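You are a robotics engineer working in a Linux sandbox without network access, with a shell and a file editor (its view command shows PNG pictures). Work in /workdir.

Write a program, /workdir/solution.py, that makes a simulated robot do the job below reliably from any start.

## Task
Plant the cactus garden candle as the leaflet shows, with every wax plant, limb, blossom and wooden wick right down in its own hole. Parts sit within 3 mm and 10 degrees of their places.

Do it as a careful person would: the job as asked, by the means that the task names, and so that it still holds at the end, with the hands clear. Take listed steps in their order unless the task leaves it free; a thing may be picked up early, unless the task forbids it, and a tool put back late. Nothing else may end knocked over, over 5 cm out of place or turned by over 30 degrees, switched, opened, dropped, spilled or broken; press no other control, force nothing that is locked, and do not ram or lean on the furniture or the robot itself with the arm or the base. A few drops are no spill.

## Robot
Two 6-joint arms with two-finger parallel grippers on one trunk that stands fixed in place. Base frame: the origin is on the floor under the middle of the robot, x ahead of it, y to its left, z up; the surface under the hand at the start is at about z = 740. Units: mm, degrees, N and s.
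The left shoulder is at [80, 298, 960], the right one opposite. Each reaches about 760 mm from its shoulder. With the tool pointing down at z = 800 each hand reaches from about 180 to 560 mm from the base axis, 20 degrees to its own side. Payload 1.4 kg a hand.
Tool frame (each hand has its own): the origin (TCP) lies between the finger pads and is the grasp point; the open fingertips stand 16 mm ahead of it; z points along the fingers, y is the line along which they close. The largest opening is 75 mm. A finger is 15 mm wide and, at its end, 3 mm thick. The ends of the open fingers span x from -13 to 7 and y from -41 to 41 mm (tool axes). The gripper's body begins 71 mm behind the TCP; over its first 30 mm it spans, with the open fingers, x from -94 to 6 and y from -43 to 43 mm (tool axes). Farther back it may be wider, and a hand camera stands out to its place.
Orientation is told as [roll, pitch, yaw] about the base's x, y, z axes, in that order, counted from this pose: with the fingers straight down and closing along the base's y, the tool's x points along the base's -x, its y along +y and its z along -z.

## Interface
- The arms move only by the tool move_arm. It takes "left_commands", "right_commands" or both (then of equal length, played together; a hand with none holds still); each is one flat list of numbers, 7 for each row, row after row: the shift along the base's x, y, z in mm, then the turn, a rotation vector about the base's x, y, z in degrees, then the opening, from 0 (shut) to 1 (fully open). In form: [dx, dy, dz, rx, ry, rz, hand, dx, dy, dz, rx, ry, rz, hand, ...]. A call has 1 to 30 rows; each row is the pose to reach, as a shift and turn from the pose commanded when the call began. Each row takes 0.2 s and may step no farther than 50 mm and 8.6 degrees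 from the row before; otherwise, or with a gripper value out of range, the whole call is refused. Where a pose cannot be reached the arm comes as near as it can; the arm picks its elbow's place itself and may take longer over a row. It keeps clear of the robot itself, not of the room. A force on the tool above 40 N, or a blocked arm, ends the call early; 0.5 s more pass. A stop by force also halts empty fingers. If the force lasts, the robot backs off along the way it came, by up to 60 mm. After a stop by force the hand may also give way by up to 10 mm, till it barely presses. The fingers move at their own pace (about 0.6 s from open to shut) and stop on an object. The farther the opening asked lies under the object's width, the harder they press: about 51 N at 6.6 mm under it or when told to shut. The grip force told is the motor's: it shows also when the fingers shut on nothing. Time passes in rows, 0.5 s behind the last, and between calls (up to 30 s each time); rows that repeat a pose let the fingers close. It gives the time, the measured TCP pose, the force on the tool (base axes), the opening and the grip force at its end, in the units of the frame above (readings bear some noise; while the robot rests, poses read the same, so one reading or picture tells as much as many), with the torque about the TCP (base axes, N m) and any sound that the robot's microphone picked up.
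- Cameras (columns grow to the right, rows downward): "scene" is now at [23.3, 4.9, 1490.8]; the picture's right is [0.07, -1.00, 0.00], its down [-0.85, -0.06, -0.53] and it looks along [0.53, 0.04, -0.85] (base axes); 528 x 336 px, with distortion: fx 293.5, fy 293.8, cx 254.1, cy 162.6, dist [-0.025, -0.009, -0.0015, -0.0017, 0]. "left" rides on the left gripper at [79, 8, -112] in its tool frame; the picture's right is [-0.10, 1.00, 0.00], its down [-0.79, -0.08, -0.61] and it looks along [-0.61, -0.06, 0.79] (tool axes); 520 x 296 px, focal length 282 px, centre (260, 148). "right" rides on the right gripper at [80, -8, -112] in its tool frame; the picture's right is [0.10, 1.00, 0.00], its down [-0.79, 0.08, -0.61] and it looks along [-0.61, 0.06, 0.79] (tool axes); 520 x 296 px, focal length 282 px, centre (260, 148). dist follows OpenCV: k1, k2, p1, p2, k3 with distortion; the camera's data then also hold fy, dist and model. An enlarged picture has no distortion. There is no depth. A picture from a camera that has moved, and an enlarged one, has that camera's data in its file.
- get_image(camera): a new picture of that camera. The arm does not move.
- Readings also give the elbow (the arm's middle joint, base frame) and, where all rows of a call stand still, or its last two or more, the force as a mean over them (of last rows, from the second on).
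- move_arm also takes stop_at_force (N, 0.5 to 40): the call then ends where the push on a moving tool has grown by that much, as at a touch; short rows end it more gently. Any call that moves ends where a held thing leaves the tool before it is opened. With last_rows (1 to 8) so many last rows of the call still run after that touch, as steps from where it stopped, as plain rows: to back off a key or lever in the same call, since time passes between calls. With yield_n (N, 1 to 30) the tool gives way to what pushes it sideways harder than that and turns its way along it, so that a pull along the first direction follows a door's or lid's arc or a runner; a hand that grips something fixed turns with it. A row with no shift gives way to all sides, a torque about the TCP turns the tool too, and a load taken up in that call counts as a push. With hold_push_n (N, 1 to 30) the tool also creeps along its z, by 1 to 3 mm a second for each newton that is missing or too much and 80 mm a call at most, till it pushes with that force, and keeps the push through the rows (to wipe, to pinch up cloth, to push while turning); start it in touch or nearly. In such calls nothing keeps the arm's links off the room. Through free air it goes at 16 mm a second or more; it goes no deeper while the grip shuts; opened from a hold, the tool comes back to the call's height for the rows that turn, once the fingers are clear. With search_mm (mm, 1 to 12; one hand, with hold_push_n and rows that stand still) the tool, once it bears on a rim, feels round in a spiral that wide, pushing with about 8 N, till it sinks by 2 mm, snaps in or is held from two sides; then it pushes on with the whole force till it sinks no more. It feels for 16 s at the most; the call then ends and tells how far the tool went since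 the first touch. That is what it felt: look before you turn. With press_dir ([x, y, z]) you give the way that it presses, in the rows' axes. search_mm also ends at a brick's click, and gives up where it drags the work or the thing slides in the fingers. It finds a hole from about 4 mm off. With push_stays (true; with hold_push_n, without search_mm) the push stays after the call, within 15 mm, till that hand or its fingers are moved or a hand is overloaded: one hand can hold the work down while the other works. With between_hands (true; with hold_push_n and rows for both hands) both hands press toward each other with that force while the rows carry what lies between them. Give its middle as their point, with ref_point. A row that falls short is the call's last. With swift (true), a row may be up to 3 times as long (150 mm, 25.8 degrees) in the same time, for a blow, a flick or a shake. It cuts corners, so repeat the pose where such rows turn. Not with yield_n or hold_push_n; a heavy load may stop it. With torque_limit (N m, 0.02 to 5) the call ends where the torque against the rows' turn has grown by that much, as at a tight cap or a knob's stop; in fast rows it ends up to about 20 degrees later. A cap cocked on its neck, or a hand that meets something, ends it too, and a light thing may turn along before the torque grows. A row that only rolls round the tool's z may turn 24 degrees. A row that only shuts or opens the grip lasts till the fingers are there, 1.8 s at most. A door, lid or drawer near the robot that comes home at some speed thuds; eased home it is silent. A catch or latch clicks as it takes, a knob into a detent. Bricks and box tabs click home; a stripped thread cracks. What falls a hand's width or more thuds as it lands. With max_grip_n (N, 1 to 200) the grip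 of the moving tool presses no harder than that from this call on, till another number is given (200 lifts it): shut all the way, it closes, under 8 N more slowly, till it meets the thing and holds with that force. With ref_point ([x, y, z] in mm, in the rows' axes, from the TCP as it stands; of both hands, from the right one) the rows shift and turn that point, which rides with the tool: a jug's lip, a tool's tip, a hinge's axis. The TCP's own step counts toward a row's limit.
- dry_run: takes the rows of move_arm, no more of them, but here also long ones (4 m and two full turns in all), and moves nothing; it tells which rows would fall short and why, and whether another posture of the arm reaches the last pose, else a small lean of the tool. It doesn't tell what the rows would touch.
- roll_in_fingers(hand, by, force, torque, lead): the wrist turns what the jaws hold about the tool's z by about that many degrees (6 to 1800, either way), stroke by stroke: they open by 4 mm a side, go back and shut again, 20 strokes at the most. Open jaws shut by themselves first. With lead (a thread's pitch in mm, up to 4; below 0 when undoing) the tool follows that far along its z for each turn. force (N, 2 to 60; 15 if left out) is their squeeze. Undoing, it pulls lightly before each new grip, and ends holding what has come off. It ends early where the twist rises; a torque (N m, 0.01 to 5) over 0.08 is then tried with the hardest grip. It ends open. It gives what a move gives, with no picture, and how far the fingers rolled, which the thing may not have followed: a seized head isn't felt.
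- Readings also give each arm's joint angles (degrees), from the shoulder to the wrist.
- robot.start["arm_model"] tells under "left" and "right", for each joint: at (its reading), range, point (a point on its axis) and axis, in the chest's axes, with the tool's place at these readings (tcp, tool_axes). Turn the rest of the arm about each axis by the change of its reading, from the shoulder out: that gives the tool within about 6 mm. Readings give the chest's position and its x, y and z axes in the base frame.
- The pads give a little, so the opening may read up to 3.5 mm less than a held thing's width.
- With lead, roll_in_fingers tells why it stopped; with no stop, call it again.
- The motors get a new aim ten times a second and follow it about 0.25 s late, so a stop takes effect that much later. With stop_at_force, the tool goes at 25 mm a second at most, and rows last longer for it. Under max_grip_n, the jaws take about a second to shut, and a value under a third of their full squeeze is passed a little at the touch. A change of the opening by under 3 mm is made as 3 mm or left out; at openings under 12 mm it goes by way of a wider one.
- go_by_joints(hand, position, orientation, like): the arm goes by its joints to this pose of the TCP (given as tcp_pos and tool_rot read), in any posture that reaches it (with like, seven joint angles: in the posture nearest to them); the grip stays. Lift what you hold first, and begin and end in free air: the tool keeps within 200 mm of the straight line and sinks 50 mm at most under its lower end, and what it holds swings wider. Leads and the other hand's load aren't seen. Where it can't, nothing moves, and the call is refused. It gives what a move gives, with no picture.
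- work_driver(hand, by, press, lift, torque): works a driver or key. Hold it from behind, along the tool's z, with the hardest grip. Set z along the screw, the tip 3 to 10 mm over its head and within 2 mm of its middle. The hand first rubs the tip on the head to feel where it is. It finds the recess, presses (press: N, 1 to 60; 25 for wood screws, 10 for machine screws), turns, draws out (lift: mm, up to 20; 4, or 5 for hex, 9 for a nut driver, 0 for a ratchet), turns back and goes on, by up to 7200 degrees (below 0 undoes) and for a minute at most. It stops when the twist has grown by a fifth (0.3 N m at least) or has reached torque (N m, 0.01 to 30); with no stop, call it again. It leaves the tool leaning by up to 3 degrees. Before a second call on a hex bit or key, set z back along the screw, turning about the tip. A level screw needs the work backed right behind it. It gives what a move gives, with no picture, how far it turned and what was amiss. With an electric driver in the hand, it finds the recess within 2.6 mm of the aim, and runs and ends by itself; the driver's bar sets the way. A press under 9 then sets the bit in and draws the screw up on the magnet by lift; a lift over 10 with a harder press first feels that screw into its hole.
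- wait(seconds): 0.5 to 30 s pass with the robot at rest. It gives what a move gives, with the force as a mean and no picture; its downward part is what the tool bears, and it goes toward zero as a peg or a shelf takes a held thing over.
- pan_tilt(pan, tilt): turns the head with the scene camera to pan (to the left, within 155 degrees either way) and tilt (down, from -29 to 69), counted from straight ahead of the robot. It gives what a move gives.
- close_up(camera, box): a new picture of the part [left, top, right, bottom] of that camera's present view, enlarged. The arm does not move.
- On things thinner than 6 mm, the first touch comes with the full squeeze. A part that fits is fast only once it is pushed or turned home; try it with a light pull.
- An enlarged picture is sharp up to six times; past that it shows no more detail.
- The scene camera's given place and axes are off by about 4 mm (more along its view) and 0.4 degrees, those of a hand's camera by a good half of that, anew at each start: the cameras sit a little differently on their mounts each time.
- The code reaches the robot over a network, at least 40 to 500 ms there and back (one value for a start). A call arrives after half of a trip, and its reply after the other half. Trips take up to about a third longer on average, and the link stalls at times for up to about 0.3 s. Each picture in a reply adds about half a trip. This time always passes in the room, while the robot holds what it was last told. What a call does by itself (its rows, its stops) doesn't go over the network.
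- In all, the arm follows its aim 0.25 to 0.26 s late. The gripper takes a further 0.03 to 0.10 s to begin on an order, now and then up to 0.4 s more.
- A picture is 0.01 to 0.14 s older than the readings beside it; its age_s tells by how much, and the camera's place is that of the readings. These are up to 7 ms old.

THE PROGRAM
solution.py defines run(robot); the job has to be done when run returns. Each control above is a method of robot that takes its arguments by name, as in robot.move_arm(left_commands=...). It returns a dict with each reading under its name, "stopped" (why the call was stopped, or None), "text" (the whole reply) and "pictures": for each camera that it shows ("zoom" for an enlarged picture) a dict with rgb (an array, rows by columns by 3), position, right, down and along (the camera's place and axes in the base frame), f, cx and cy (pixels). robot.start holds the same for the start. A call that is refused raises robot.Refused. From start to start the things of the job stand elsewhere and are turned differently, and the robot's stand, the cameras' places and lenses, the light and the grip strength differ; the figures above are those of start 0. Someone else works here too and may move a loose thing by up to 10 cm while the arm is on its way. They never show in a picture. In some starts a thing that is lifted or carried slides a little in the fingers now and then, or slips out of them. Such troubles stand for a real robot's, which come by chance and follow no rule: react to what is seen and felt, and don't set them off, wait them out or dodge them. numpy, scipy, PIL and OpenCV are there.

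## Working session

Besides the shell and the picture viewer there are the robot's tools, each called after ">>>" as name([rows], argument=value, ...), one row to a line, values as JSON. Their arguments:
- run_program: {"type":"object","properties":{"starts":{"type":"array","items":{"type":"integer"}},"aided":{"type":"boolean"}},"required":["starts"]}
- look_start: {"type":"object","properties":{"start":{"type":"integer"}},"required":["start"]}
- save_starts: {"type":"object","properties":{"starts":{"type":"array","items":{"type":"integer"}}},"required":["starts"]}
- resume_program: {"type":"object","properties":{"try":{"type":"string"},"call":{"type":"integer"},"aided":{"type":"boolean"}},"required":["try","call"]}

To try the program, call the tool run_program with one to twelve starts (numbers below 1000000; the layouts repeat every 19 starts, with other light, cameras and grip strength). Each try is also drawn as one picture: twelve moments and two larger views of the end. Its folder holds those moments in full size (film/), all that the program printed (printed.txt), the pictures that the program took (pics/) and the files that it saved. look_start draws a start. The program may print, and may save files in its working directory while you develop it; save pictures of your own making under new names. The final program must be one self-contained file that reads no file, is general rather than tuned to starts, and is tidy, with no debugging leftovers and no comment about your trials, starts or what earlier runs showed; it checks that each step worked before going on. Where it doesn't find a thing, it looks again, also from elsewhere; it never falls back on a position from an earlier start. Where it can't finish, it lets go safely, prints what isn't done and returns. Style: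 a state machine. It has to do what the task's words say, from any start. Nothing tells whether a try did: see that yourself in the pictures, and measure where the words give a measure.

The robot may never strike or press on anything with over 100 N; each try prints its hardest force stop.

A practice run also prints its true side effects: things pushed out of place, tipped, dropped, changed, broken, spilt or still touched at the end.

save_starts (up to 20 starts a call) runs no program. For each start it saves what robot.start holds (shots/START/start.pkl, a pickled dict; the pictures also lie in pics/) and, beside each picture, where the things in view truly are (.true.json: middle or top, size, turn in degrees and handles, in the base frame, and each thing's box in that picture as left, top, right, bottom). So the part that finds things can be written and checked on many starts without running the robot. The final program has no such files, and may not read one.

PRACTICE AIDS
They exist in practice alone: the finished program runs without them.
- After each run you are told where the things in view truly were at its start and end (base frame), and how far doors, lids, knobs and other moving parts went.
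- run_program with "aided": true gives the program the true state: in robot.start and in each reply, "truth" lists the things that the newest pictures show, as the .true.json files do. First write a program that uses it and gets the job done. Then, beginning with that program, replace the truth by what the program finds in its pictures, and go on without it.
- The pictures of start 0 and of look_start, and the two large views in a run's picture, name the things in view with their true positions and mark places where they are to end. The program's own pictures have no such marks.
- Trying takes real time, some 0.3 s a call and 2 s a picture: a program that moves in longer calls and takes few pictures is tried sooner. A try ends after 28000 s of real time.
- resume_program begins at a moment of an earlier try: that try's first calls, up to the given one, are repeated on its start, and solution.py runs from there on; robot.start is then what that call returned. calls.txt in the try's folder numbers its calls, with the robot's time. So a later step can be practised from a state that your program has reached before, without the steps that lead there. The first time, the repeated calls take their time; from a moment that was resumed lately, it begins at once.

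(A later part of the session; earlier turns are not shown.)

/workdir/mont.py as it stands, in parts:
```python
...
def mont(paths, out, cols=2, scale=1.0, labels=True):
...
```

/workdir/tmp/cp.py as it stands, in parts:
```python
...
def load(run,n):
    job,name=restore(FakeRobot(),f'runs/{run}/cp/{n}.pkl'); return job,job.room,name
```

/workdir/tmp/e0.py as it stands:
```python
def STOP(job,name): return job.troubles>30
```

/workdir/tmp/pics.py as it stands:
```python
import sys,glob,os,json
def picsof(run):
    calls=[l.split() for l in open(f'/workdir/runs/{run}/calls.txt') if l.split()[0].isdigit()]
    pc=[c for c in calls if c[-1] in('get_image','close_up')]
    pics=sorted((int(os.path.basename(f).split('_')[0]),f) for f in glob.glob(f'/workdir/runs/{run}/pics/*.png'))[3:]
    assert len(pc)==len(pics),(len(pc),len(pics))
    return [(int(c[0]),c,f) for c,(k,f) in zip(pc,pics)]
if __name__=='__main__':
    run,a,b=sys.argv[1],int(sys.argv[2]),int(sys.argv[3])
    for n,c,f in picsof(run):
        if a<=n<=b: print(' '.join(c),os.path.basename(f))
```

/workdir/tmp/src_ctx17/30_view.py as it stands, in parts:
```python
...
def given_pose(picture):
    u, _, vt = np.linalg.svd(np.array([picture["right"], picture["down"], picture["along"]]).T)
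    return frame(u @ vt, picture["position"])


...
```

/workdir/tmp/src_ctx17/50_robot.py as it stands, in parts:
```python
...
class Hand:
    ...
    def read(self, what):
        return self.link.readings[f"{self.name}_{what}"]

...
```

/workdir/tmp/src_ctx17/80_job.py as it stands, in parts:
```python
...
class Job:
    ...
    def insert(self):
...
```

```bash
cd /workdir && cat src/dev4.py; cat tmp/f.py; cat tmp/s3.py
```

```text
# ---- dev harness: logging of states, fits and creeps; checkpoints for resume
import copy
_identify=Room.identify
def identify(self,colour,X,radius,*a):
    before=set(self.missing()); ok=_identify(self,colour,X,radius,*a); new=before-set(self.missing())
    note('   identify',colour,X.round(),[(str(p),p.pose[:3,3].round(1),p.pose[:3,2].round(2),round(p.merit,2)) for p in new]); return ok
Room.identify=identify
TRACE=open('trace.txt','w'); CALLS=[0]; FITS=[]; T0=time.time()
def note(*a):
    print(*a,file=TRACE,flush=True)
_call=Link.call
def call(self,name,**k):
    CALLS[0]+=1; r=_call(self,name,**k)
    if 'truth' in r: self.truth=r['truth']
    if name=='move_arm' and 'out of reach' in r['text']: note('   !!',[l for l in r['text'].split('\n') if 'out of reach' in l])
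    if name=='move_arm' and (r['stopped'] or 'sound' in r['text'] or 'thud' in r['text'] or 'click' in r['text']): note('   !!',r['stopped'],[l for l in r['text'].split('\n') if 'sound' in l or 'thud' in l or 'click' in l])
    return r
Link.call=call
def rel(A,B):
    D=inverse(A)@B; return '%s %s'%(D[:3,3].round(1),np.degrees(rotvec(D[:3,:3])).round(1))
_fit_part=fit_part; LAST=[None]
def fit_part(*a,**k):
    LAST.append(_fit_part(*a,**k)); del LAST[:-2]; return LAST[-1]
_refit=Room.refit
def refit(self,part,views,*a,**k):
    before=part.pose; packed=[pack(v) for v in views]; others=[(p.kind,p.colour,p.pose) for p in self.parts]; sl=[v.slack for v in views]
    for d in packed: d['hand']=d['hand'].name if d['hand'] else None
    del LAST[:]; ok=_refit(self,part,views,*a,**k); far=len(LAST)>1 and LAST[1].merit>LAST[0].merit+0.04; f=LAST[int(far)] if LAST else None
    if not views: note('   refit NO VIEWS'); return ok
    D=f.pose@inverse(before)
    note('   refit#%d %s %s agree %.2f clash %.2f spill %.2f moved'%(len(FITS),part,str(ok)+' FAR'*int(far),f.agree,f.clash,f.spill),(f.pose[:3,3]-before[:3,3]).round(1),np.degrees(rotvec(D[:3,:3])).round(1),
         ' '.join('%s(%.1f)%s'%(v.hand.name[0] if v.hand else 's',s,m.round(1)) for v,s,m in zip(views,sl,f.shifts)))
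    FITS.append(1); os.makedirs('fits',exist_ok=True)
    for d in packed: d['rgb']=cv2.imencode('.png',d['rgb'])[1]
    pickle.dump(dict(views=packed,part=self.parts.index(part),before=before,after=f.pose,shifts=f.shifts,parts=others,args=a,kw=k,leaflet=self.leaflet[0][1],ok=ok),open('fits/%03d.pkl'%(len(FITS)-1),'wb'))
    return ok
Room.refit=refit
def wrap(cls,name):
    f=getattr(cls,name)
    def g(self,*a,**k):
        r=f(self,*a,**k); note('   ',self.name[0],name,r.round(1) if r is not None else a[0],'gap',self.read('finger_gap') if name=='grip' else '','F',self.read('wrist_force')); return r
    setattr(cls,name,g)
wrap(Hand,'creep')
_press=Hand.press
def press(self,T,at,force,sway=0):
    _press(self,T,at,force,sway); note('    press',force,sway,'part at',(self.part.pose[:3,3]-at).round(1) if self.part else '','F',self.read('wrist_force'))
Hand.press=press
_anchor=Hand.anchor
def anchor(self):
    d=apart(forward(self.name,self.aim),self.link.tools[self.name])[0]; _anchor(self); note('    anchor',self.name,'%.1f'%d)
Hand.anchor=anchor
KLOG=[]
_send=Hand.send
def send(self,rows,**k):
    _send(self,rows,**k); KLOG.append((self.name,self.aim,self.joints(),self.read('wrist_force'),self.read('torque'))); pickle.dump(KLOG,open('k.pkl','wb'))
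Hand.send=send
_grip=Hand.grip
def grip(self,o,**k):
    _grip(self,o,**k)
    if o==0: note('    closed',self.name,self.read('finger_gap'),self.read('gripper_force'))
Hand.grip=grip
def light(v):
    w=View.__new__(View); w.f,w.centre,w.pose,w.given,w.size,w.cast,w.slack=v.f,v.centre,v.pose,v.given,v.size,v.cast,v.slack; return w.__dict__
def heavy(d):
    w=View.__new__(View); w.__dict__.update(d); return w
def calstate(c): return dict(errors=c.errors,doubt=c.doubt,sightings=[(r,light(v),X,s) for r,v,X,s in c.sightings])
def setcal(c,d): c.errors,c.doubt,c.sightings=d['errors'],d['doubt'],[(r,heavy(v),X,s) for r,v,X,s in d['sightings']]
def checkpoint(job,name):
    r=job.room; idx=lambda p: None if p is None else r.parts.index(p)
    S=state(r); S.update(calls=CALLS[0],name=name,free=r.link.free,readings={k:v for k,v in r.link.readings.items() if k not in('pictures','truth')},tools=r.link.tools,
        headcal=calstate(r.head.calibration),wide=light(r.head.wide),goals=[(idx(g.part),g.failures) for g in job.goals],goal=job.goals.index(job.goal) if job.goal else None,part=idx(job.part),
        flags={k:getattr(job,k) for k in('ready','inspected','plans','misses')},doubt=[p.doubtful for p in r.parts],grasp=job.grasp,way=job.way and dict(job.way.__dict__,hand=job.way.hand and job.way.hand.name),
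        more={h.name:dict(cal=calstate(h.calibration),part=idx(h.part),**{k:getattr(h,k) for k in('opening','hold','width','cast','lag','side','play')}) for h in r.hands})
    os.makedirs('cp',exist_ok=True); pickle.dump(S,open('cp/%d.pkl'%CALLS[0],'wb'))
def restore(robot,path):
    S=pickle.load(open(path,'rb')); robot_start=robot.start
    class Shim:
        Refused=robot.Refused; start=pickle.load(open(glob.glob('/workdir/shots/*/start.pkl')[0],'rb'))
    job=Job(Shim()); r=job.room; r.link.robot=robot; r.link.readings=S['readings']; r.link.tools=S['tools']; r.link.base=S['base']; r.link.free=S['free']; r.wary=False
    r.leaflet=[(LEAFLET[0],S['leaflet'])]; setcal(r.head.calibration,S['headcal']); r.head.wide=heavy(S['wide']); CALLS[0]=S['calls']
    P=lambda k: None if k is None else r.parts[k]
    for p,(T,m) in zip(r.parts,S['parts']): p.pose,p.merit=T,m
    for h in r.hands:
        d=S['hands'][h.name]; h.mount,h.given_mount,h.aim=d['mount'],d['given'],d['aim']; m=dict(S['more'][h.name]); setcal(h.calibration,m.pop('cal')); h.part=P(m.pop('part')); h.__dict__.update(m)
    for g,(k,f) in zip(job.goals,S['goals']): g.part,g.failures=P(k),f
    job.goal=None if S['goal'] is None else job.goals[S['goal']]; job.part=P(S['part']); job.grasp=S.get('grasp',S['way'] and S['way']['grasp'])
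    if S['way']: job.way=Way(**dict(S['way'],hand=next((h for h in r.hands if h.name==S['way']['hand']),None)))
    job.ready=True; job.__dict__.update(S.get('flags',{}))
    r.sockets=[(g.name,g.poses()[0][0]) for g in job.goals if g.carrier and g.ready()]
    for p,d in zip(r.parts,S.get('doubt',[])): p.doubtful=d
    return job,S['name']
def lean(T): return np.degrees(np.arccos(-T[2,2]))
def drive(job,name,stop=lambda job,name:False):
    state=getattr(job,name); t0=time.process_time()
    while state and not stop(job,state.__name__):
        name=state.__name__
        if name in('choose','line_up','hand_over','take_stock','inspect','set_down'): checkpoint(job,name)
        w=job.way; extra=''
        if name=='pick': extra='%s %s cost %.1f lean %.0f w %.0f at %s tilt %.0f'%(job.part,w.hand.name,w.cost,lean(job.part.pose@w.grasp),w.width,job.part.pose[:3,3].round(0),np.degrees(np.arccos(job.part.pose[2,2].clip(-1,1))))
        if name=='line_up': extra='cost %.1f lean %.0f to %s'%(w.cost,lean(w.target@w.grasp),w.target[:3,3].round(0))
        if name=='hand_over': extra='cost %.1f w %.0f'%(w.cost,w.next_width)
        note('%s @%d t%.0f cpu%.0f'%(name,CALLS[0],job.room.link.readings['t'],time.process_time()-t0),extra)
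        try: state=state()
        except Exception as trouble:
            if not isinstance(trouble,(Trouble,job.room.link.robot.Refused)):
                import traceback; note(traceback.format_exc()); print('BUG',traceback.format_exc()[-400:]); job.troubles+=3
            note('   TROUBLE',trouble); print(job.part,name,str(trouble)[:90],'@',CALLS[0]); state=job.recover; job.troubles+=1 if job.ready else 15
    print('planted',sum(g.part is not None for g in job.goals),'missing',[g.name for g in job.goals if not g.part],'real %.0f cpu %.0f mem %d'%(time.time()-T0,time.process_time()-t0,__import__('resource').getrusage(0).ru_maxrss/1000))
_print=print
def print(*a,**k):
    if 'file' in k or not str(a[0]).endswith(': planted'): _print(*a,**k)
def run(robot):
    path=open('/workdir/tmp/resume.txt').read().strip() if robot.start['t']>1 else None
    job,name=restore(robot,path) if path else (Job(robot),'get_ready')
    drive(job,name,STOP)
_lay=lay_holes
def lay_holes(*a):
    r=_lay(*a); note('   holes %.1f shift %.1f'%(r[0],np.linalg.norm(apply(r[1],ROUND_STANDS)-ROUND_STANDS,axis=1).max())); return r
_withdraw=Hand.withdraw
def withdraw(self,terrain):
    z=self.tool()[2,3]; ok=_withdraw(self,terrain); note('    withdraw',ok,'%.0f'%(self.tool()[2,3]-z)); return ok
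Hand.withdraw=withdraw
exec(open('tmp/lib.py').read())
def loadfit(run,k):
    F=pickle.load(open(f'runs/{run}/fits/{k:03d}.pkl','rb')); V=[]
    for d in F['views']:
        d=dict(d); d['rgb']=cv2.imdecode(d['rgb'],1); v=asview(d); v.robot=list(zip(ROBOT_SOLIDS,v.robot_poses)); V.append(v)
    r=Room.__new__(Room); r.parts=[Part(*e) for e in KIT]; r.hands=[]; r.leaflet=[(LEAFLET[0],F['leaflet'])]
    for p,e in zip(r.parts,F['parts']): p.pose=e[2]
    return F,V,r,r.parts[F['part']]
def show(run,k,n=300,extra=None,rad=None):
    F,V,r,p=loadfit(run,k); ims=[]
    for v,s in zip(V,F['shifts']):
        X=apply(F['after'],MIDDLES[p.kind]); sight=r.sight(v,p,p.middle())
        im=draw(v,[]); im=tint(v,sight,im) if TINT else im
        v.pose=shifted(v.pose,-v.pose[:3,:2]@s)
        im=draw(v,[(s_,F['after']) for s_ in SOLIDS[p.kind]],(0,255,255),im)
        im=crop(im,v,X,rad or SIZES[p.kind]/2+6,n); cv2.putText(im,'%d %s'%(k,str(v.hand)[0]),(3,14),0,0.5,(0,0,255),1); ims.append(im)
    return ims
TINT=True
if __name__=='__main__':
    ims=[]
    for a in sys.argv[2:]:
        if a=='-': TINT=False
        else: ims+=show(sys.argv[1],int(a))
    c=min(len(ims),4); ims+=[np.zeros_like(ims[0])]*(-len(ims)%c)
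    cv2.imwrite('tmp/o.png',np.vstack([np.hstack(ims[i:i+c]) for i in range(0,len(ims),c)]))
import sys,re,glob,os,numpy as np
for pat in sys.argv[1:]:
  for d in sorted(glob.glob(f'runs/{pat}*')):
    if not os.path.exists(d+'/trace.txt'): continue
    out=[]; pos={}; state=''; first=True; vain=0; low=[]
    for l in open(d+'/trace.txt'):
        m=re.match(r'(\w+) @(\d+)',l)
        if m:
            state,call=m[1],m[2]
            if state=='choose' and first: first=False; out.append(f'vain{vain}' if vain else ''); out+=low
            if state=='pick': part=re.search(r'cpu\d+ (.*?) (left|right) cost (\S+)',l); name=part[1].split()[-1]+'/'+part[1].split()[0]; out.append(f'{name} cost {part[3]}') if float(part[3])>15 else 0
            if state in('show','set_down'): out.append(state.upper())
        m=re.search(r"identify (\w+) \[(.*?)\] \[(?:\('(.*?)', array\(\[(.*?)\]\), array\(\[(.*?)\]\), np.float64\((.*?)\))?",l)
        if m:
            if not m[3]: vain+=1; out.append('?'+m[1]) if not first else 0
            else:
                X=np.array([float(t) for t in m[4].split(',')])
                if first and float(m[6])<0.7: low.append(f'low {m[3]} {m[6]}')
                if not first: out.append('found %s %.0f off z%.0f m%s @%s'%(m[3].split()[-1],min(np.linalg.norm(X-Y) for Y in pos.get(m[3],[X*0])),X[2],m[6],call))
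                pos.setdefault(m[3],[]).append(X)
        if 'TROUBLE' in l: out.append(f'{name} {state}@{call}: '+re.sub(r'the \w+ arm did not get through: (stopped in row \d+ \(\w+ hand\): )?','',l.split('TROUBLE ')[1].strip())[:26])
    print(os.path.basename(d),' | '.join(o for o in out if o)[:700])
```

```bash
cd /workdir && sh build.sh src/dev3.py src/dev4.py tmp/e0.py && cat > tmp/wicks.py <<'E'
# for each run: the last enlarged hand-camera pictures that look at each wick's place
import sys,glob,os,json,cv2,numpy as np
sys.path.insert(0,'/workdir/tmp'); sys.path.insert(0,'/workdir')
from pics import picsof
from mont import mont
CENTRES=[(563,80),(613,-70),(513,80),(613,-20),(513,-70),(563,80),(613,80),(513,30),(563,-20),(513,-20),(613,-20),(613,-20),(513,-120),(563,-20),(613,-20),(563,-120),(563,30),(513,-70),(563,-20)]
ims=[]
for d in sorted(glob.glob(f'/workdir/runs/{sys.argv[1]}_start*')):
    run=os.path.basename(d); s=int(run.split('start')[1]); C=np.array([*CENTRES[s%19],0.]); X=C+[0,0,805]
    best=None
    for n,c,f in picsof(run)[::-1][:140]:
        if 'zoom' not in f: continue
        j=json.load(open(f[:-4]+'.json')); v=X-np.array(j['position']); z=v@np.array(j['along'])
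        u=j['cx']+j['f']*(v@np.array(j['right']))/z; w=j['cy']+j['f']*(v@np.array(j['down']))/z
        im=cv2.imread(f); H,W=im.shape[:2]; sc=j['f']/z
        if z>600 and 100*sc<u<W-100*sc and 45*sc<w<H-45*sc and (best is None or sc>best[0]*1.15): best=(sc,im,u,w,c[1])
        if float(c[1])<float(picsof(run)[-1][1][1])-120: break
    sc,im,u,w,t=best; k=2.0/sc
    M=np.array([[k,0,310-k*u],[0,k,140-k*w]]); o=cv2.warpAffine(im,M,(620,260),flags=cv2.INTER_CUBIC)
    cv2.putText(o,f'{run} t={t}',(3,14),0,0.5,(0,0,255),1); ims.append(o)
mont(ims,'/workdir/tmp/o.png',2)
E
python tmp/wicks.py 070
```

```text
(no output)
```

View /workdir/tmp/o.png

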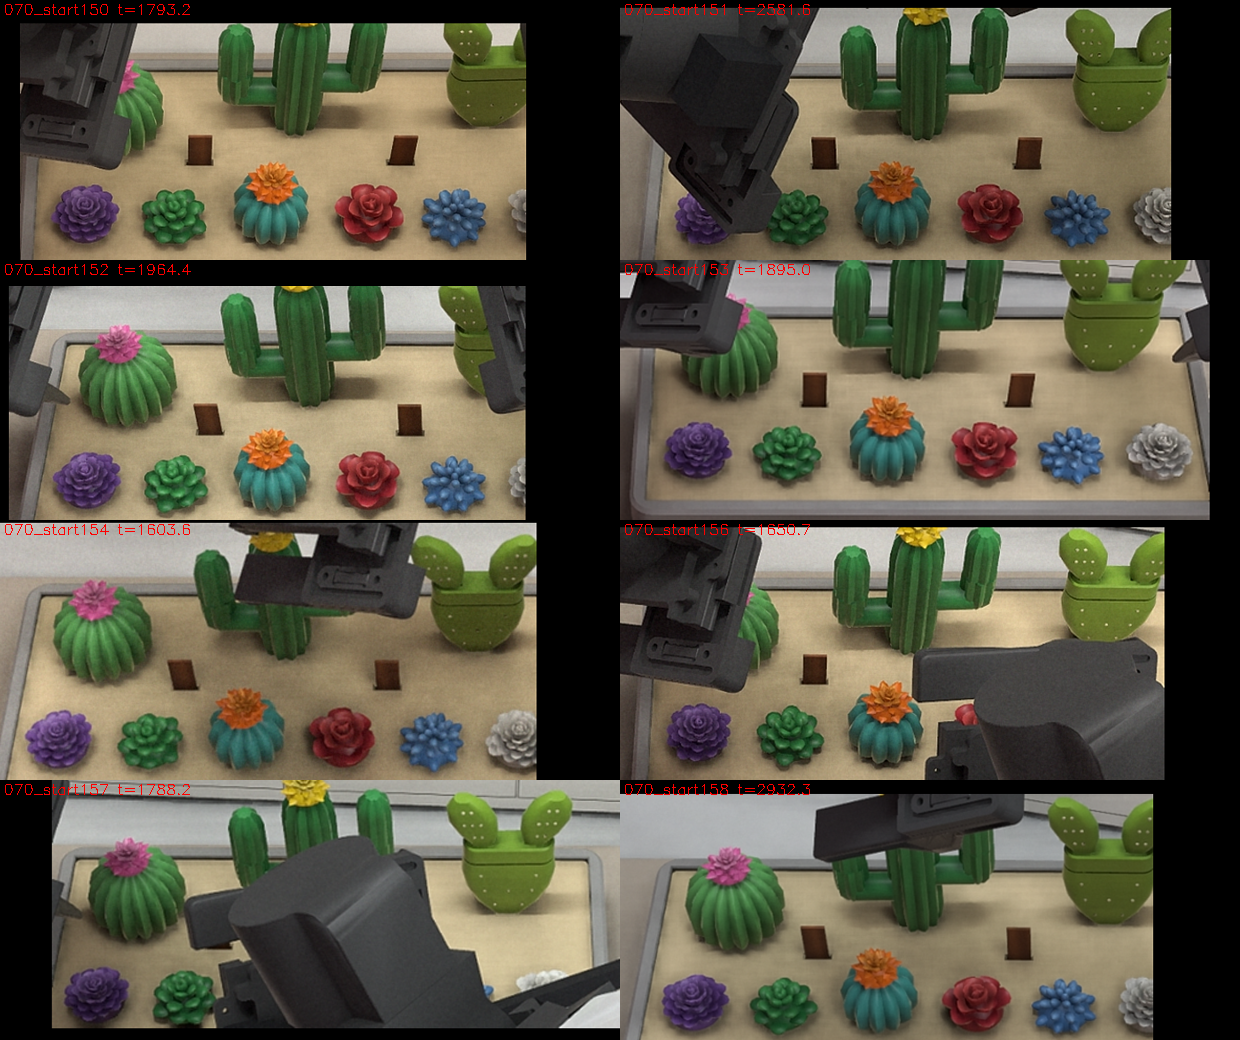

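```bash
cd /workdir && python - <<'E'
s=open('tmp/wicks.py').read()
s=s.replace("picsof(run)[::-1][:140]","picsof(run)[::-1][:3]").replace("        if float(c[1])<float(picsof(run)[-1][1][1])-120: break\n","")
open('tmp/wicks.py','w').write(s)
E
python tmp/wicks.py 070
```

```text
(no output)
```

View /workdir/tmp/o.png

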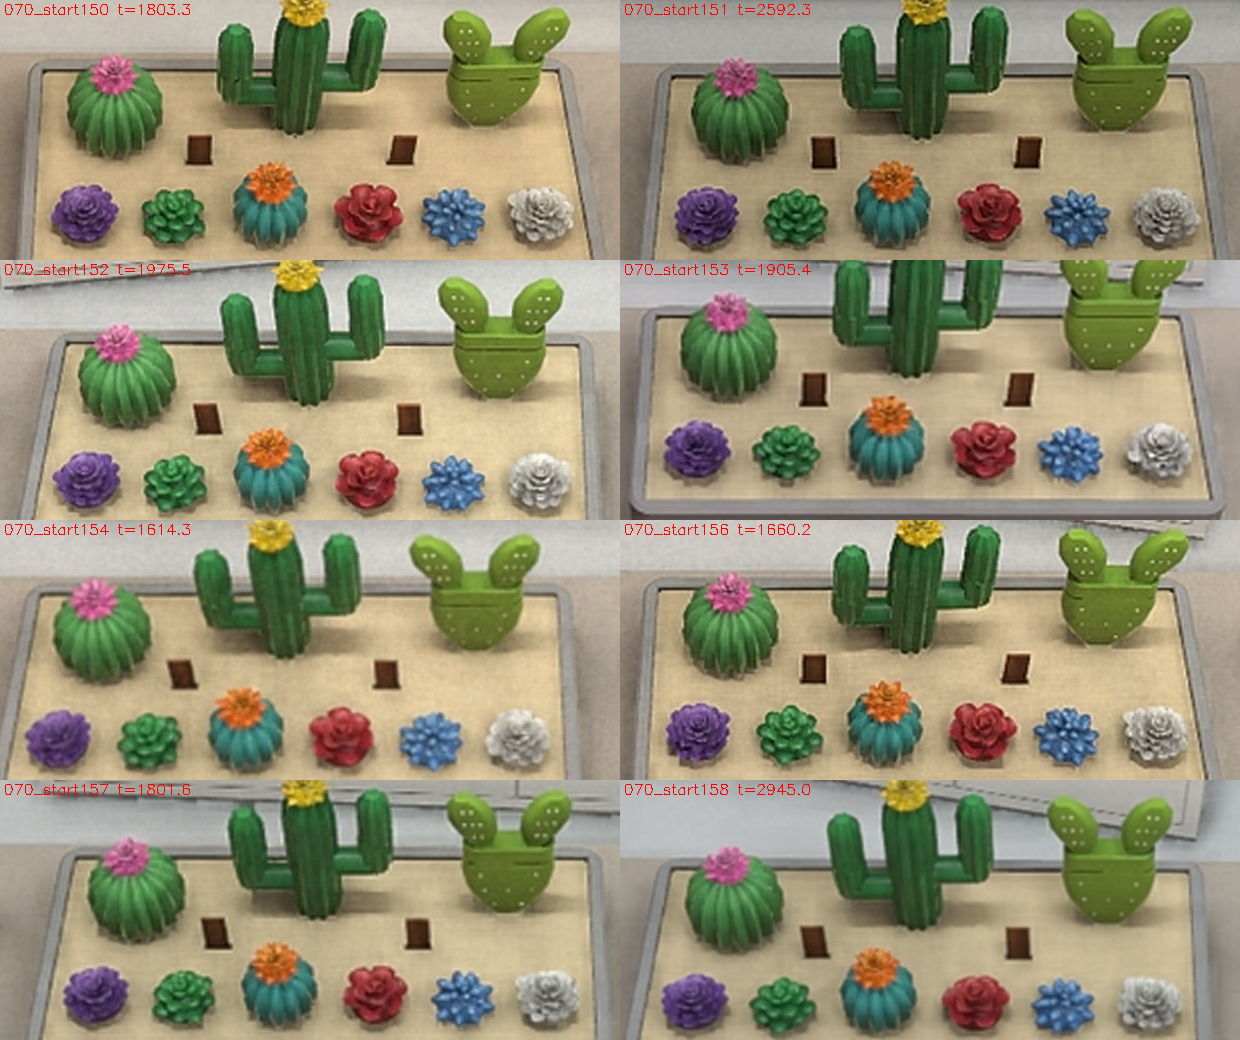

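>>> run_program(starts=[151,159,160,161,162,163,164,165])

```text
start 151: the program ran to its end; ended at 1823 s after 1428 calls; force stops 0; side effects: none; picture: runs/071_start151/film.png
truly, at the start (base frame, mm): large barrel cactus middle [603.0, 180.0, 777.0], turned -90.0 degrees; tall cactus trunk middle [351.0, 363.0, 761.0], turned 75.0 degrees; small barrel cactus middle [577.0, 373.0, 767.0], turned 13.0 degrees; large cactus pad middle [603.0, -220.0, 785.0], turned 0.0 degrees; cactus arm middle [469.0, -250.0, 769.0], turned 121.0 degrees; cactus arm middle [313.0, -253.0, 748.0], turned 90.0 degrees; small cactus pad middle [508.0, 175.0, 774.0], turned -90.0 degrees; small cactus pad middle [508.0, 250.0, 774.0], turned -90.0 degrees; pink blossom middle [450.0, 389.0, 751.0], turned -22.0 degrees; yellow blossom middle [442.0, -138.0, 760.0], turned 8.0 degrees; orange blossom middle [448.0, -322.0, 760.0], turned -63.0 degrees; purple rosette middle [441.0, -76.0, 763.0], turned -57.0 degrees; green rosette middle [340.0, -53.0, 753.0], turned -58.0 degrees; red rosette middle [622.0, 303.0, 763.0], turned 136.0 degrees; blue rosette middle [613.0, 231.0, 760.0], turned -6.0 degrees; white rosette middle [458.0, -206.0, 762.0], turned -15.0 degrees
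truly, at the end (base frame, mm): large barrel cactus middle [589.0, 78.0, 797.0], turned -109.0 degrees; tall cactus trunk middle [593.0, -15.0, 822.0], turned -91.0 degrees; small barrel cactus middle [531.0, 0.0, 792.0], turned -21.0 degrees; large cactus pad middle [593.0, -114.0, 805.0], turned -88.0 degrees; cactus arm middle [594.0, 16.0, 836.0], turned 135.0 degrees; cactus arm middle [592.0, -48.0, 848.0], turned 174.0 degrees; small cactus pad middle [594.0, -132.0, 847.0], turned -88.0 degrees; small cactus pad middle [592.0, -96.0, 847.0], turned 93.0 degrees; pink blossom middle [588.0, 78.0, 823.0], turned -142.0 degrees; yellow blossom middle [593.0, -15.0, 872.0], turned 7.0 degrees; orange blossom middle [531.0, 0.0, 813.0], turned -37.0 degrees; purple rosette middle [529.0, 92.0, 788.0], turned -57.0 degrees; green rosette middle [529.0, 48.0, 787.0], turned -31.0 degrees; red rosette middle [529.0, -48.0, 788.0], turned 98.0 degrees; blue rosette middle [529.0, -91.0, 787.0], turned -12.0 degrees; white rosette middle [529.0, -134.0, 787.0], turned 88.0 degrees
planted 18 missing [] real 1766 cpu 166 mem 443

start 159: the program ran to its end; ended at 1947 s after 1453 calls; force stops 0; side effects: none; picture: runs/071_start159/film.png
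truly, at the start (base frame, mm): large barrel cactus middle [553.0, 230.0, 777.0], turned -89.0 degrees; tall cactus trunk middle [520.0, 237.0, 792.0], turned -90.0 degrees; small barrel cactus middle [527.0, 424.0, 767.0], turned -114.0 degrees; large cactus pad middle [553.0, -170.0, 785.0], turned 0.0 degrees; cactus arm middle [421.0, -367.0, 769.0], turned 3.0 degrees; cactus arm middle [267.0, -271.0, 748.0], turned 90.0 degrees; small cactus pad middle [458.0, 225.0, 774.0], turned -90.0 degrees; small cactus pad middle [458.0, 300.0, 774.0], turned -90.0 degrees; pink blossom middle [417.0, 291.0, 760.0], turned -42.0 degrees; yellow blossom middle [417.0, -111.0, 760.0], turned -110.0 degrees; orange blossom middle [503.0, -214.0, 760.0], turned -92.0 degrees; purple rosette middle [631.0, -263.0, 751.0], turned -123.0 degrees; green rosette middle [377.0, -67.0, 762.0], turned -3.0 degrees; red rosette middle [367.0, 152.0, 763.0], turned 109.0 degrees; blue rosette middle [328.0, 299.0, 762.0], turned 78.0 degrees; white rosette middle [551.0, -351.0, 762.0], turned 163.0 degrees
truly, at the end (base frame, mm): large barrel cactus middle [538.0, 128.0, 797.0], turned -110.0 degrees; tall cactus trunk middle [543.0, 35.0, 822.0], turned -91.0 degrees; small barrel cactus middle [481.0, 50.0, 792.0], turned -156.0 degrees; large cactus pad middle [543.0, -64.0, 805.0], turned -89.0 degrees; cactus arm middle [544.0, 67.0, 836.0], turned -16.0 degrees; cactus arm middle [542.0, 3.0, 848.0], turned -67.0 degrees; small cactus pad middle [543.0, -82.0, 847.0], turned -89.0 degrees; small cactus pad middle [543.0, -46.0, 847.0], turned 91.0 degrees; pink blossom middle [538.0, 128.0, 823.0], turned -54.0 degrees; yellow blossom middle [543.0, 35.0, 872.0],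 turned -97.0 degrees; orange blossom middle [481.0, 50.0, 813.0], turned 108.0 degrees; purple rosette middle [479.0, 142.0, 788.0], turned -84.0 degrees; green rosette middle [479.0, 98.0, 787.0], turned 20.0 degrees; red rosette middle [479.0, 2.0, 788.0], turned 18.0 degrees; blue rosette middle [479.0, -41.0, 787.0], turned 48.0 degrees; white rosette middle [479.0, -84.0, 787.0], turned 15.0 degrees
green large barrel pick it is not seen before the fingers @ 255
orange blossom insert the right arm does not reach there @ 1307
planted 18 missing [] real 1782 cpu 216 mem 471

start 160: the program ran to its end; ended at 1912 s after 1477 calls; force stops 0; side effects: none; picture: runs/071_start160/film.png
truly, at the start (base frame, mm): large barrel cactus middle [693.0, 172.0, 763.0], turned 164.0 degrees; tall cactus trunk middle [363.0, 71.0, 762.0], turned 35.0 degrees; small barrel cactus middle [564.0, 207.0, 767.0], turned 12.0 degrees; large cactus pad middle [603.0, -220.0, 785.0], turned 0.0 degrees; cactus arm middle [593.0, -256.0, 769.0], turned 38.0 degrees; cactus arm middle [437.0, -416.0, 769.0], turned 116.0 degrees; small cactus pad middle [508.0, 175.0, 774.0], turned -90.0 degrees; small cactus pad middle [508.0, 250.0, 774.0], turned -90.0 degrees; pink blossom middle [473.0, 345.0, 760.0], turned 103.0 degrees; yellow blossom middle [450.0, -234.0, 760.0], turned -122.0 degrees; orange blossom middle [452.0, -286.0, 760.0], turned 171.0 degrees; purple rosette middle [649.0, -369.0, 763.0], turned -153.0 degrees; green rosette middle [634.0, 233.0, 760.0], turned -106.0 degrees; red rosette middle [443.0, 203.0, 763.0], turned 77.0 degrees; blue rosette middle [357.0, 236.0, 762.0], turned 30.0 degrees; white rosette middle [485.0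, -413.0, 762.0], turned 11.0 degrees
truly, at the end (base frame, mm): large barrel cactus middle [589.0, 78.0, 797.0], turned 124.0 degrees; tall cactus trunk middle [593.0, -15.0, 822.0], turned -90.0 degrees; small barrel cactus middle [531.0, 1.0, 792.0], turned -8.0 degrees; large cactus pad middle [593.0, -114.0, 805.0], turned -89.0 degrees; cactus arm middle [593.0, -47.0, 848.0], turned 51.0 degrees; cactus arm middle [593.0, 17.0, 836.0], turned 124.0 degrees; small cactus pad middle [593.0, -132.0, 847.0], turned -89.0 degrees; small cactus pad middle [592.0, -96.0, 847.0], turned 93.0 degrees; pink blossom middle [589.0, 78.0, 823.0], turned 74.0 degrees; yellow blossom middle [593.0, -15.0, 872.0], turned -106.0 degrees; orange blossom middle [531.0, 1.0, 813.0], turned -166.0 degrees; purple rosette middle [529.0, 92.0, 788.0], turned -103.0 degrees; green rosette middle [529.0, 48.0, 787.0], turned 24.0 degrees; red rosette middle [529.0, -48.0, 788.0], turned 47.0 degrees; blue rosette middle [529.0, -91.0, 787.0], turned -11.0 degrees; white rosette middle [529.0, -134.0, 787.0], turned 138.0 degrees
green trunk pick the fingers have not closed on it @ 330
green plump rosette hand_over the left arm did not get through: stopped in row 11 (left hand): the held thing left the t @ 739
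planted 18 missing [] real 1789 cpu 192 mem 452

start 161: the program ran to its end; ended at 1799 s after 1345 calls; force stops 0; side effects: none; picture: runs/071_start161/film.png
truly, at the start (base frame, mm): large barrel cactus middle [553.0, 180.0, 777.0], turned -90.0 degrees; tall cactus trunk middle [471.0, 376.0, 762.0], turned -56.0 degrees; small barrel cactus middle [589.0, 263.0, 767.0], turned 167.0 degrees; large cactus pad middle [553.0, -220.0, 785.0], turned 0.0 degrees; cactus arm middle [557.0, -250.0, 769.0], turned 167.0 degrees; cactus arm middle [338.0, -392.0, 769.0], turned -11.0 degrees; small cactus pad middle [458.0, 175.0, 774.0], turned -90.0 degrees; small cactus pad middle [458.0, 250.0, 774.0], turned -90.0 degrees; pink blossom middle [411.0, 339.0, 760.0], turned -137.0 degrees; yellow blossom middle [498.0, -195.0, 760.0], turned 97.0 degrees; orange blossom middle [505.0, -289.0, 760.0], turned -120.0 degrees; purple rosette middle [404.0, -264.0, 763.0], turned -72.0 degrees; green rosette middle [301.0, 10.0, 762.0], turned 122.0 degrees; red rosette middle [315.0, 148.0, 763.0], turned -92.0 degrees; blue rosette middle [339.0, 64.0, 762.0], turned -47.0 degrees; white rosette middle [401.0, -208.0, 762.0], turned -94.0 degrees
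truly, at the end (base frame, mm): large barrel cactus middle [539.0, 78.0, 797.0], turned -105.0 degrees; tall cactus trunk middle [543.0, -15.0, 822.0], turned -90.0 degrees; small barrel cactus middle [481.0, 0.0, 792.0], turned 135.0 degrees; large cactus pad middle [543.0, -114.0, 805.0], turned -88.0 degrees; cactus arm middle [543.0, 17.0, 836.0], turned 130.0 degrees; cactus arm middle [543.0, -47.0, 848.0], turned 73.0 degrees; small cactus pad middle [544.0, -132.0, 847.0], turned -88.0 degrees; small cactus pad middle [542.0, -96.0, 847.0], turned 92.0 degrees; pink blossom middle [539.0, 78.0, 823.0], turned -171.0 degrees; yellow blossom middle [543.0, -15.0, 872.0], turned 114.0 degrees; orange blossom middle [480.0, 0.0, 813.0], turned -67.0 degrees; purple rosette middle [478.0, 92.0, 788.0], turned -43.0 degrees; green rosette middle [479.0, 48.0, 787.0], turned 112.0 degrees; red rosette middle [479.0, -48.0, 788.0], turned -124.0 degrees; blue rosette middle [479.0, -91.0, 787.0], turned -65.0 degrees; white rosette middle [479.0, -134.0, 787.0], turned 1.0 degrees
green arm pick the right arm did not get through: out of reach @ 913
planted 18 missing [] real 1699 cpu 163 mem 464

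start 162: the program ran to its end; ended at 2138 s after 1488 calls; force stops 0; side effects: none; picture: runs/071_start162/film.png
truly, at the start (base frame, mm): large barrel cactus middle [653.0, 180.0, 777.0], turned -90.0 degrees; tall cactus trunk middle [698.0, 252.0, 762.0], turned -52.0 degrees; small barrel cactus middle [662.0, 387.0, 758.0], turned 106.0 degrees; large cactus pad middle [653.0, -220.0, 785.0], turned 0.0 degrees; cactus arm middle [560.0, -409.0, 757.0], turned 180.0 degrees; cactus arm middle [513.0, -118.0, 769.0], turned 5.0 degrees; small cactus pad middle [558.0, 175.0, 774.0], turned -90.0 degrees; small cactus pad middle [558.0, 250.0, 774.0], turned -90.0 degrees; pink blossom middle [512.0, 323.0, 760.0], turned 10.0 degrees; yellow blossom middle [518.0, -256.0, 760.0], turned 58.0 degrees; orange blossom middle [558.0, -295.0, 765.0], turned -90.0 degrees; purple rosette middle [384.0, -182.0, 754.0], turned -155.0 degrees; green rosette middle [429.0, 216.0, 762.0], turned -56.0 degrees; red rosette middle [439.0, -33.0, 763.0], turned -4.0 degrees; blue rosette middle [589.0, 331.0, 762.0], turned -81.0 degrees; white rosette middle [400.0, -273.0, 762.0], turned 19.0 degrees
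truly, at the end (base frame, mm): large barrel cactus middle [639.0, 78.0, 797.0], turned -98.0 degrees; tall cactus trunk middle [643.0, -15.0, 822.0], turned -90.0 degrees; small barrel cactus middle [581.0, 0.0, 792.0], turned 70.0 degrees; large cactus pad middle [643.0, -114.0, 805.0], turned -89.0 degrees; cactus arm middle [643.0, -47.0, 848.0], turned -73.0 degrees; cactus arm middle [643.0, 17.0, 836.0], turned 10.0 degrees; small cactus pad middle [643.0, -132.0, 847.0], turned -88.0 degrees; small cactus pad middle [643.0, -96.0, 847.0], turned 91.0 degrees; pink blossom middle [639.0, 77.0, 823.0], turned -14.0 degrees; yellow blossom middle [643.0, -15.0, 872.0], turned 82.0 degrees; orange blossom middle [581.0, 1.0, 813.0], turned -134.0 degrees; purple rosette middle [579.0, 92.0, 788.0], turned -117.0 degrees; green rosette middle [578.0, 48.0, 787.0], turned -75.0 degrees; red rosette middle [579.0, -48.0, 788.0], turned -11.0 degrees; blue rosette middle [579.0, -91.0, 787.0], turned -65.0 degrees; white rosette middle [579.0, -134.0, 787.0], turned 53.0 degrees
white pale rosette insert it has not gone into its hole @ 864
white pale rosette insert it has not gone into its hole @ 889
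white pale rosette insert it has not gone into its hole @ 919
planted 18 missing [] real 2045 cpu 196 mem 456

start 163: the program ran to its end; ended at 1897 s after 1373 calls; force stops 0; side effects: none; picture: runs/071_start163/film.png
truly, at the start (base frame, mm): large barrel cactus middle [608.0, 178.0, 772.0], turned 89.0 degrees; tall cactus trunk middle [398.0, 337.0, 762.0], turned 94.0 degrees; small barrel cactus middle [706.0, 352.0, 767.0], turned 98.0 degrees; large cactus pad middle [653.0, -220.0, 785.0], turned 0.0 degrees; cactus arm middle [389.0, -145.0, 760.0], turned 73.0 degrees; cactus arm middle [499.0, -188.0, 769.0], turned 148.0 degrees; small cactus pad middle [558.0, 175.0, 774.0], turned -90.0 degrees; small cactus pad middle [558.0, 250.0, 774.0], turned -90.0 degrees; pink blossom middle [575.0, 366.0, 760.0], turned 93.0 degrees; yellow blossom middle [534.0, -235.0, 760.0], turned 28.0 degrees; orange blossom middle [527.0, -310.0, 760.0], turned -40.0 degrees; purple rosette middle [399.0, -382.0, 763.0], turned 168.0 degrees; green rosette middle [405.0, 170.0, 762.0], turned -64.0 degrees; red rosette middle [419.0, 78.0, 763.0], turned -123.0 degrees; blue rosette middle [586.0, 326.0, 762.0], turned -91.0 degrees; white rosette middle [427.0, -220.0, 762.0], turned -120.0 degrees
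truly, at the end (base frame, mm): large barrel cactus middle [638.0, 78.0, 797.0], turned 75.0 degrees; tall cactus trunk middle [643.0, -15.0, 822.0], turned -88.0 degrees; small barrel cactus middle [580.0, 0.0, 792.0], turned 113.0 degrees; large cactus pad middle [643.0, -114.0, 805.0], turned -89.0 degrees; cactus arm middle [642.0, 17.0, 836.0], turned 85.0 degrees; cactus arm middle [644.0, -47.0, 848.0], turned 177.0 degrees; small cactus pad middle [643.0, -132.0, 847.0], turned -89.0 degrees; small cactus pad middle [643.0, -96.0, 847.0], turned 91.0 degrees; pink blossom middle [638.0, 78.0, 823.0], turned 83.0 degrees; yellow blossom middle [643.0, -15.0, 872.0], turned 44.0 degrees; orange blossom middle [580.0, 0.0, 813.0], turned -8.0 degrees; purple rosette middle [578.0, 92.0, 788.0], turned -137.0 degrees; green rosette middle [578.0, 48.0, 787.0], turned -75.0 degrees; red rosette middle [579.0, -48.0, 788.0], turned -135.0 degrees; blue rosette middle [579.0, -91.0, 787.0], turned -106.0 degrees; white rosette middle [578.0, -134.0, 787.0], turned -73.0 degrees
teal small barrel pick it is not seen before the fingers @ 563
planted 18 missing [] real 1736 cpu 169 mem 444

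start 164: the program ran to its end; ended at 2325 s after 1363 calls; force stops 0; side effects: none; picture: runs/071_start164/film.png
truly, at the start (base frame, mm): large barrel cactus middle [553.0, 80.0, 777.0], turned -90.0 degrees; tall cactus trunk middle [570.0, 180.0, 764.0], turned -99.0 degrees; small barrel cactus middle [553.0, 230.0, 772.0], turned -90.0 degrees; large cactus pad middle [553.0, -320.0, 785.0], turned 0.0 degrees; cactus arm middle [420.0, -279.0, 769.0], turned 172.0 degrees; cactus arm middle [482.0, -439.0, 769.0], turned 52.0 degrees; small cactus pad middle [458.0, 75.0, 774.0], turned -90.0 degrees; small cactus pad middle [458.0, 150.0, 774.0], turned -90.0 degrees; pink blossom middle [379.0, 275.0, 760.0], turned 31.0 degrees; yellow blossom middle [415.0, -220.0, 760.0], turned 127.0 degrees; orange blossom middle [392.0, -413.0, 760.0], turned -121.0 degrees; purple rosette middle [313.0, -298.0, 763.0], turned -21.0 degrees; green rosette middle [302.0, -137.0, 762.0], turned 13.0 degrees; red rosette middle [314.0, 76.0, 763.0], turned 178.0 degrees; blue rosette middle [501.0, 270.0, 762.0], turned -154.0 degrees; white rosette middle [405.0, -104.0, 762.0], turned 88.0 degrees
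truly, at the end (base frame, mm): large barrel cactus middle [538.0, -22.0, 797.0], turned -102.0 degrees; tall cactus trunk middle [543.0, -115.0, 822.0], turned -89.0 degrees; small barrel cactus middle [481.0, -100.0, 792.0], turned -116.0 degrees; large cactus pad middle [543.0, -214.0, 805.0], turned -90.0 degrees; cactus arm middle [543.0, -83.0, 836.0], turned -175.0 degrees; cactus arm middle [544.0, -147.0, 848.0], turned 144.0 degrees; small cactus pad middle [543.0, -232.0, 847.0], turned -90.0 degrees; small cactus pad middle [543.0, -196.0, 847.0], turned 89.0 degrees; pink blossom middle [539.0, -22.0, 823.0], turned 9.0 degrees; yellow blossom middle [543.0, -114.0, 872.0], turned 139.0 degrees; orange blossom middle [481.0, -100.0, 813.0], turned -44.0 degrees; purple rosette middle [479.0, -8.0, 788.0], turned 11.0 degrees; green rosette middle [479.0, -52.0, 787.0], turned 13.0 degrees; red rosette middle [479.0, -148.0, 788.0], turned -131.0 degrees; blue rosette middle [479.0, -191.0, 787.0], turned -178.0 degrees; white rosette middle [479.0, -234.0, 787.0], turned 25.0 degrees
planted 18 missing [] real 2007 cpu 163 mem 433

start 165: the program ran to its end; ended at 1698 s after 1375 calls; force stops 0; side effects: none; picture: runs/071_start165/film.png
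truly, at the start (base frame, mm): large barrel cactus middle [544.0, 169.0, 772.0], turned -83.0 degrees; tall cactus trunk middle [647.0, 256.0, 762.0], turned 142.0 degrees; small barrel cactus middle [652.0, 370.0, 767.0], turned 65.0 degrees; large cactus pad middle [603.0, -220.0, 785.0], turned 0.0 degrees; cactus arm middle [414.0, -259.0, 757.0], turned -1.0 degrees; cactus arm middle [606.0, -251.0, 769.0], turned -81.0 degrees; small cactus pad middle [508.0, 175.0, 774.0], turned -90.0 degrees; small cactus pad middle [508.0, 250.0, 774.0], turned -90.0 degrees; pink blossom middle [461.0, 281.0, 760.0], turned 62.0 degrees; yellow blossom middle [440.0, -153.0, 760.0], turned -171.0 degrees; orange blossom middle [439.0, -314.0, 760.0], turned 93.0 degrees; purple rosette middle [486.0, -402.0, 763.0], turned 0.0 degrees; green rosette middle [378.0, -58.0, 762.0], turned 11.0 degrees; red rosette middle [459.0, 116.0, 763.0], turned 112.0 degrees; blue rosette middle [372.0, 83.0, 762.0], turned -32.0 degrees; white rosette middle [363.0, -289.0, 762.0], turned -22.0 degrees
truly, at the end (base frame, mm): large barrel cactus middle [589.0, 78.0, 797.0], turned -37.0 degrees; tall cactus trunk middle [593.0, -15.0, 822.0], turned -88.0 degrees; small barrel cactus middle [531.0, 0.0, 792.0], turned 25.0 degrees; large cactus pad middle [593.0, -114.0, 805.0], turned -88.0 degrees; cactus arm middle [595.0, -47.0, 848.0], turned 68.0 degrees; cactus arm middle [592.0, 17.0, 836.0], turned -89.0 degrees; small cactus pad middle [594.0, -132.0, 847.0], turned -87.0 degrees; small cactus pad middle [592.0, -96.0, 847.0], turned 92.0 degrees; pink blossom middle [589.0, 78.0, 823.0], turned 42.0 degrees; yellow blossom middle [593.0, -15.0, 872.0], turned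 -170.0 degrees; orange blossom middle [531.0, 0.0, 813.0], turned 120.0 degrees; purple rosette middle [529.0, 92.0, 788.0], turned 29.0 degrees; green rosette middle [529.0, 48.0, 787.0], turned 78.0 degrees; red rosette middle [529.0, -48.0, 788.0], turned 90.0 degrees; blue rosette middle [529.0, -91.0, 787.0], turned -64.0 degrees; white rosette middle [529.0, -134.0, 787.0], turned 80.0 degrees
green plump rosette pick it is not seen before the fingers @ 664
planted 18 missing [] real 1584 cpu 169 mem 460
```

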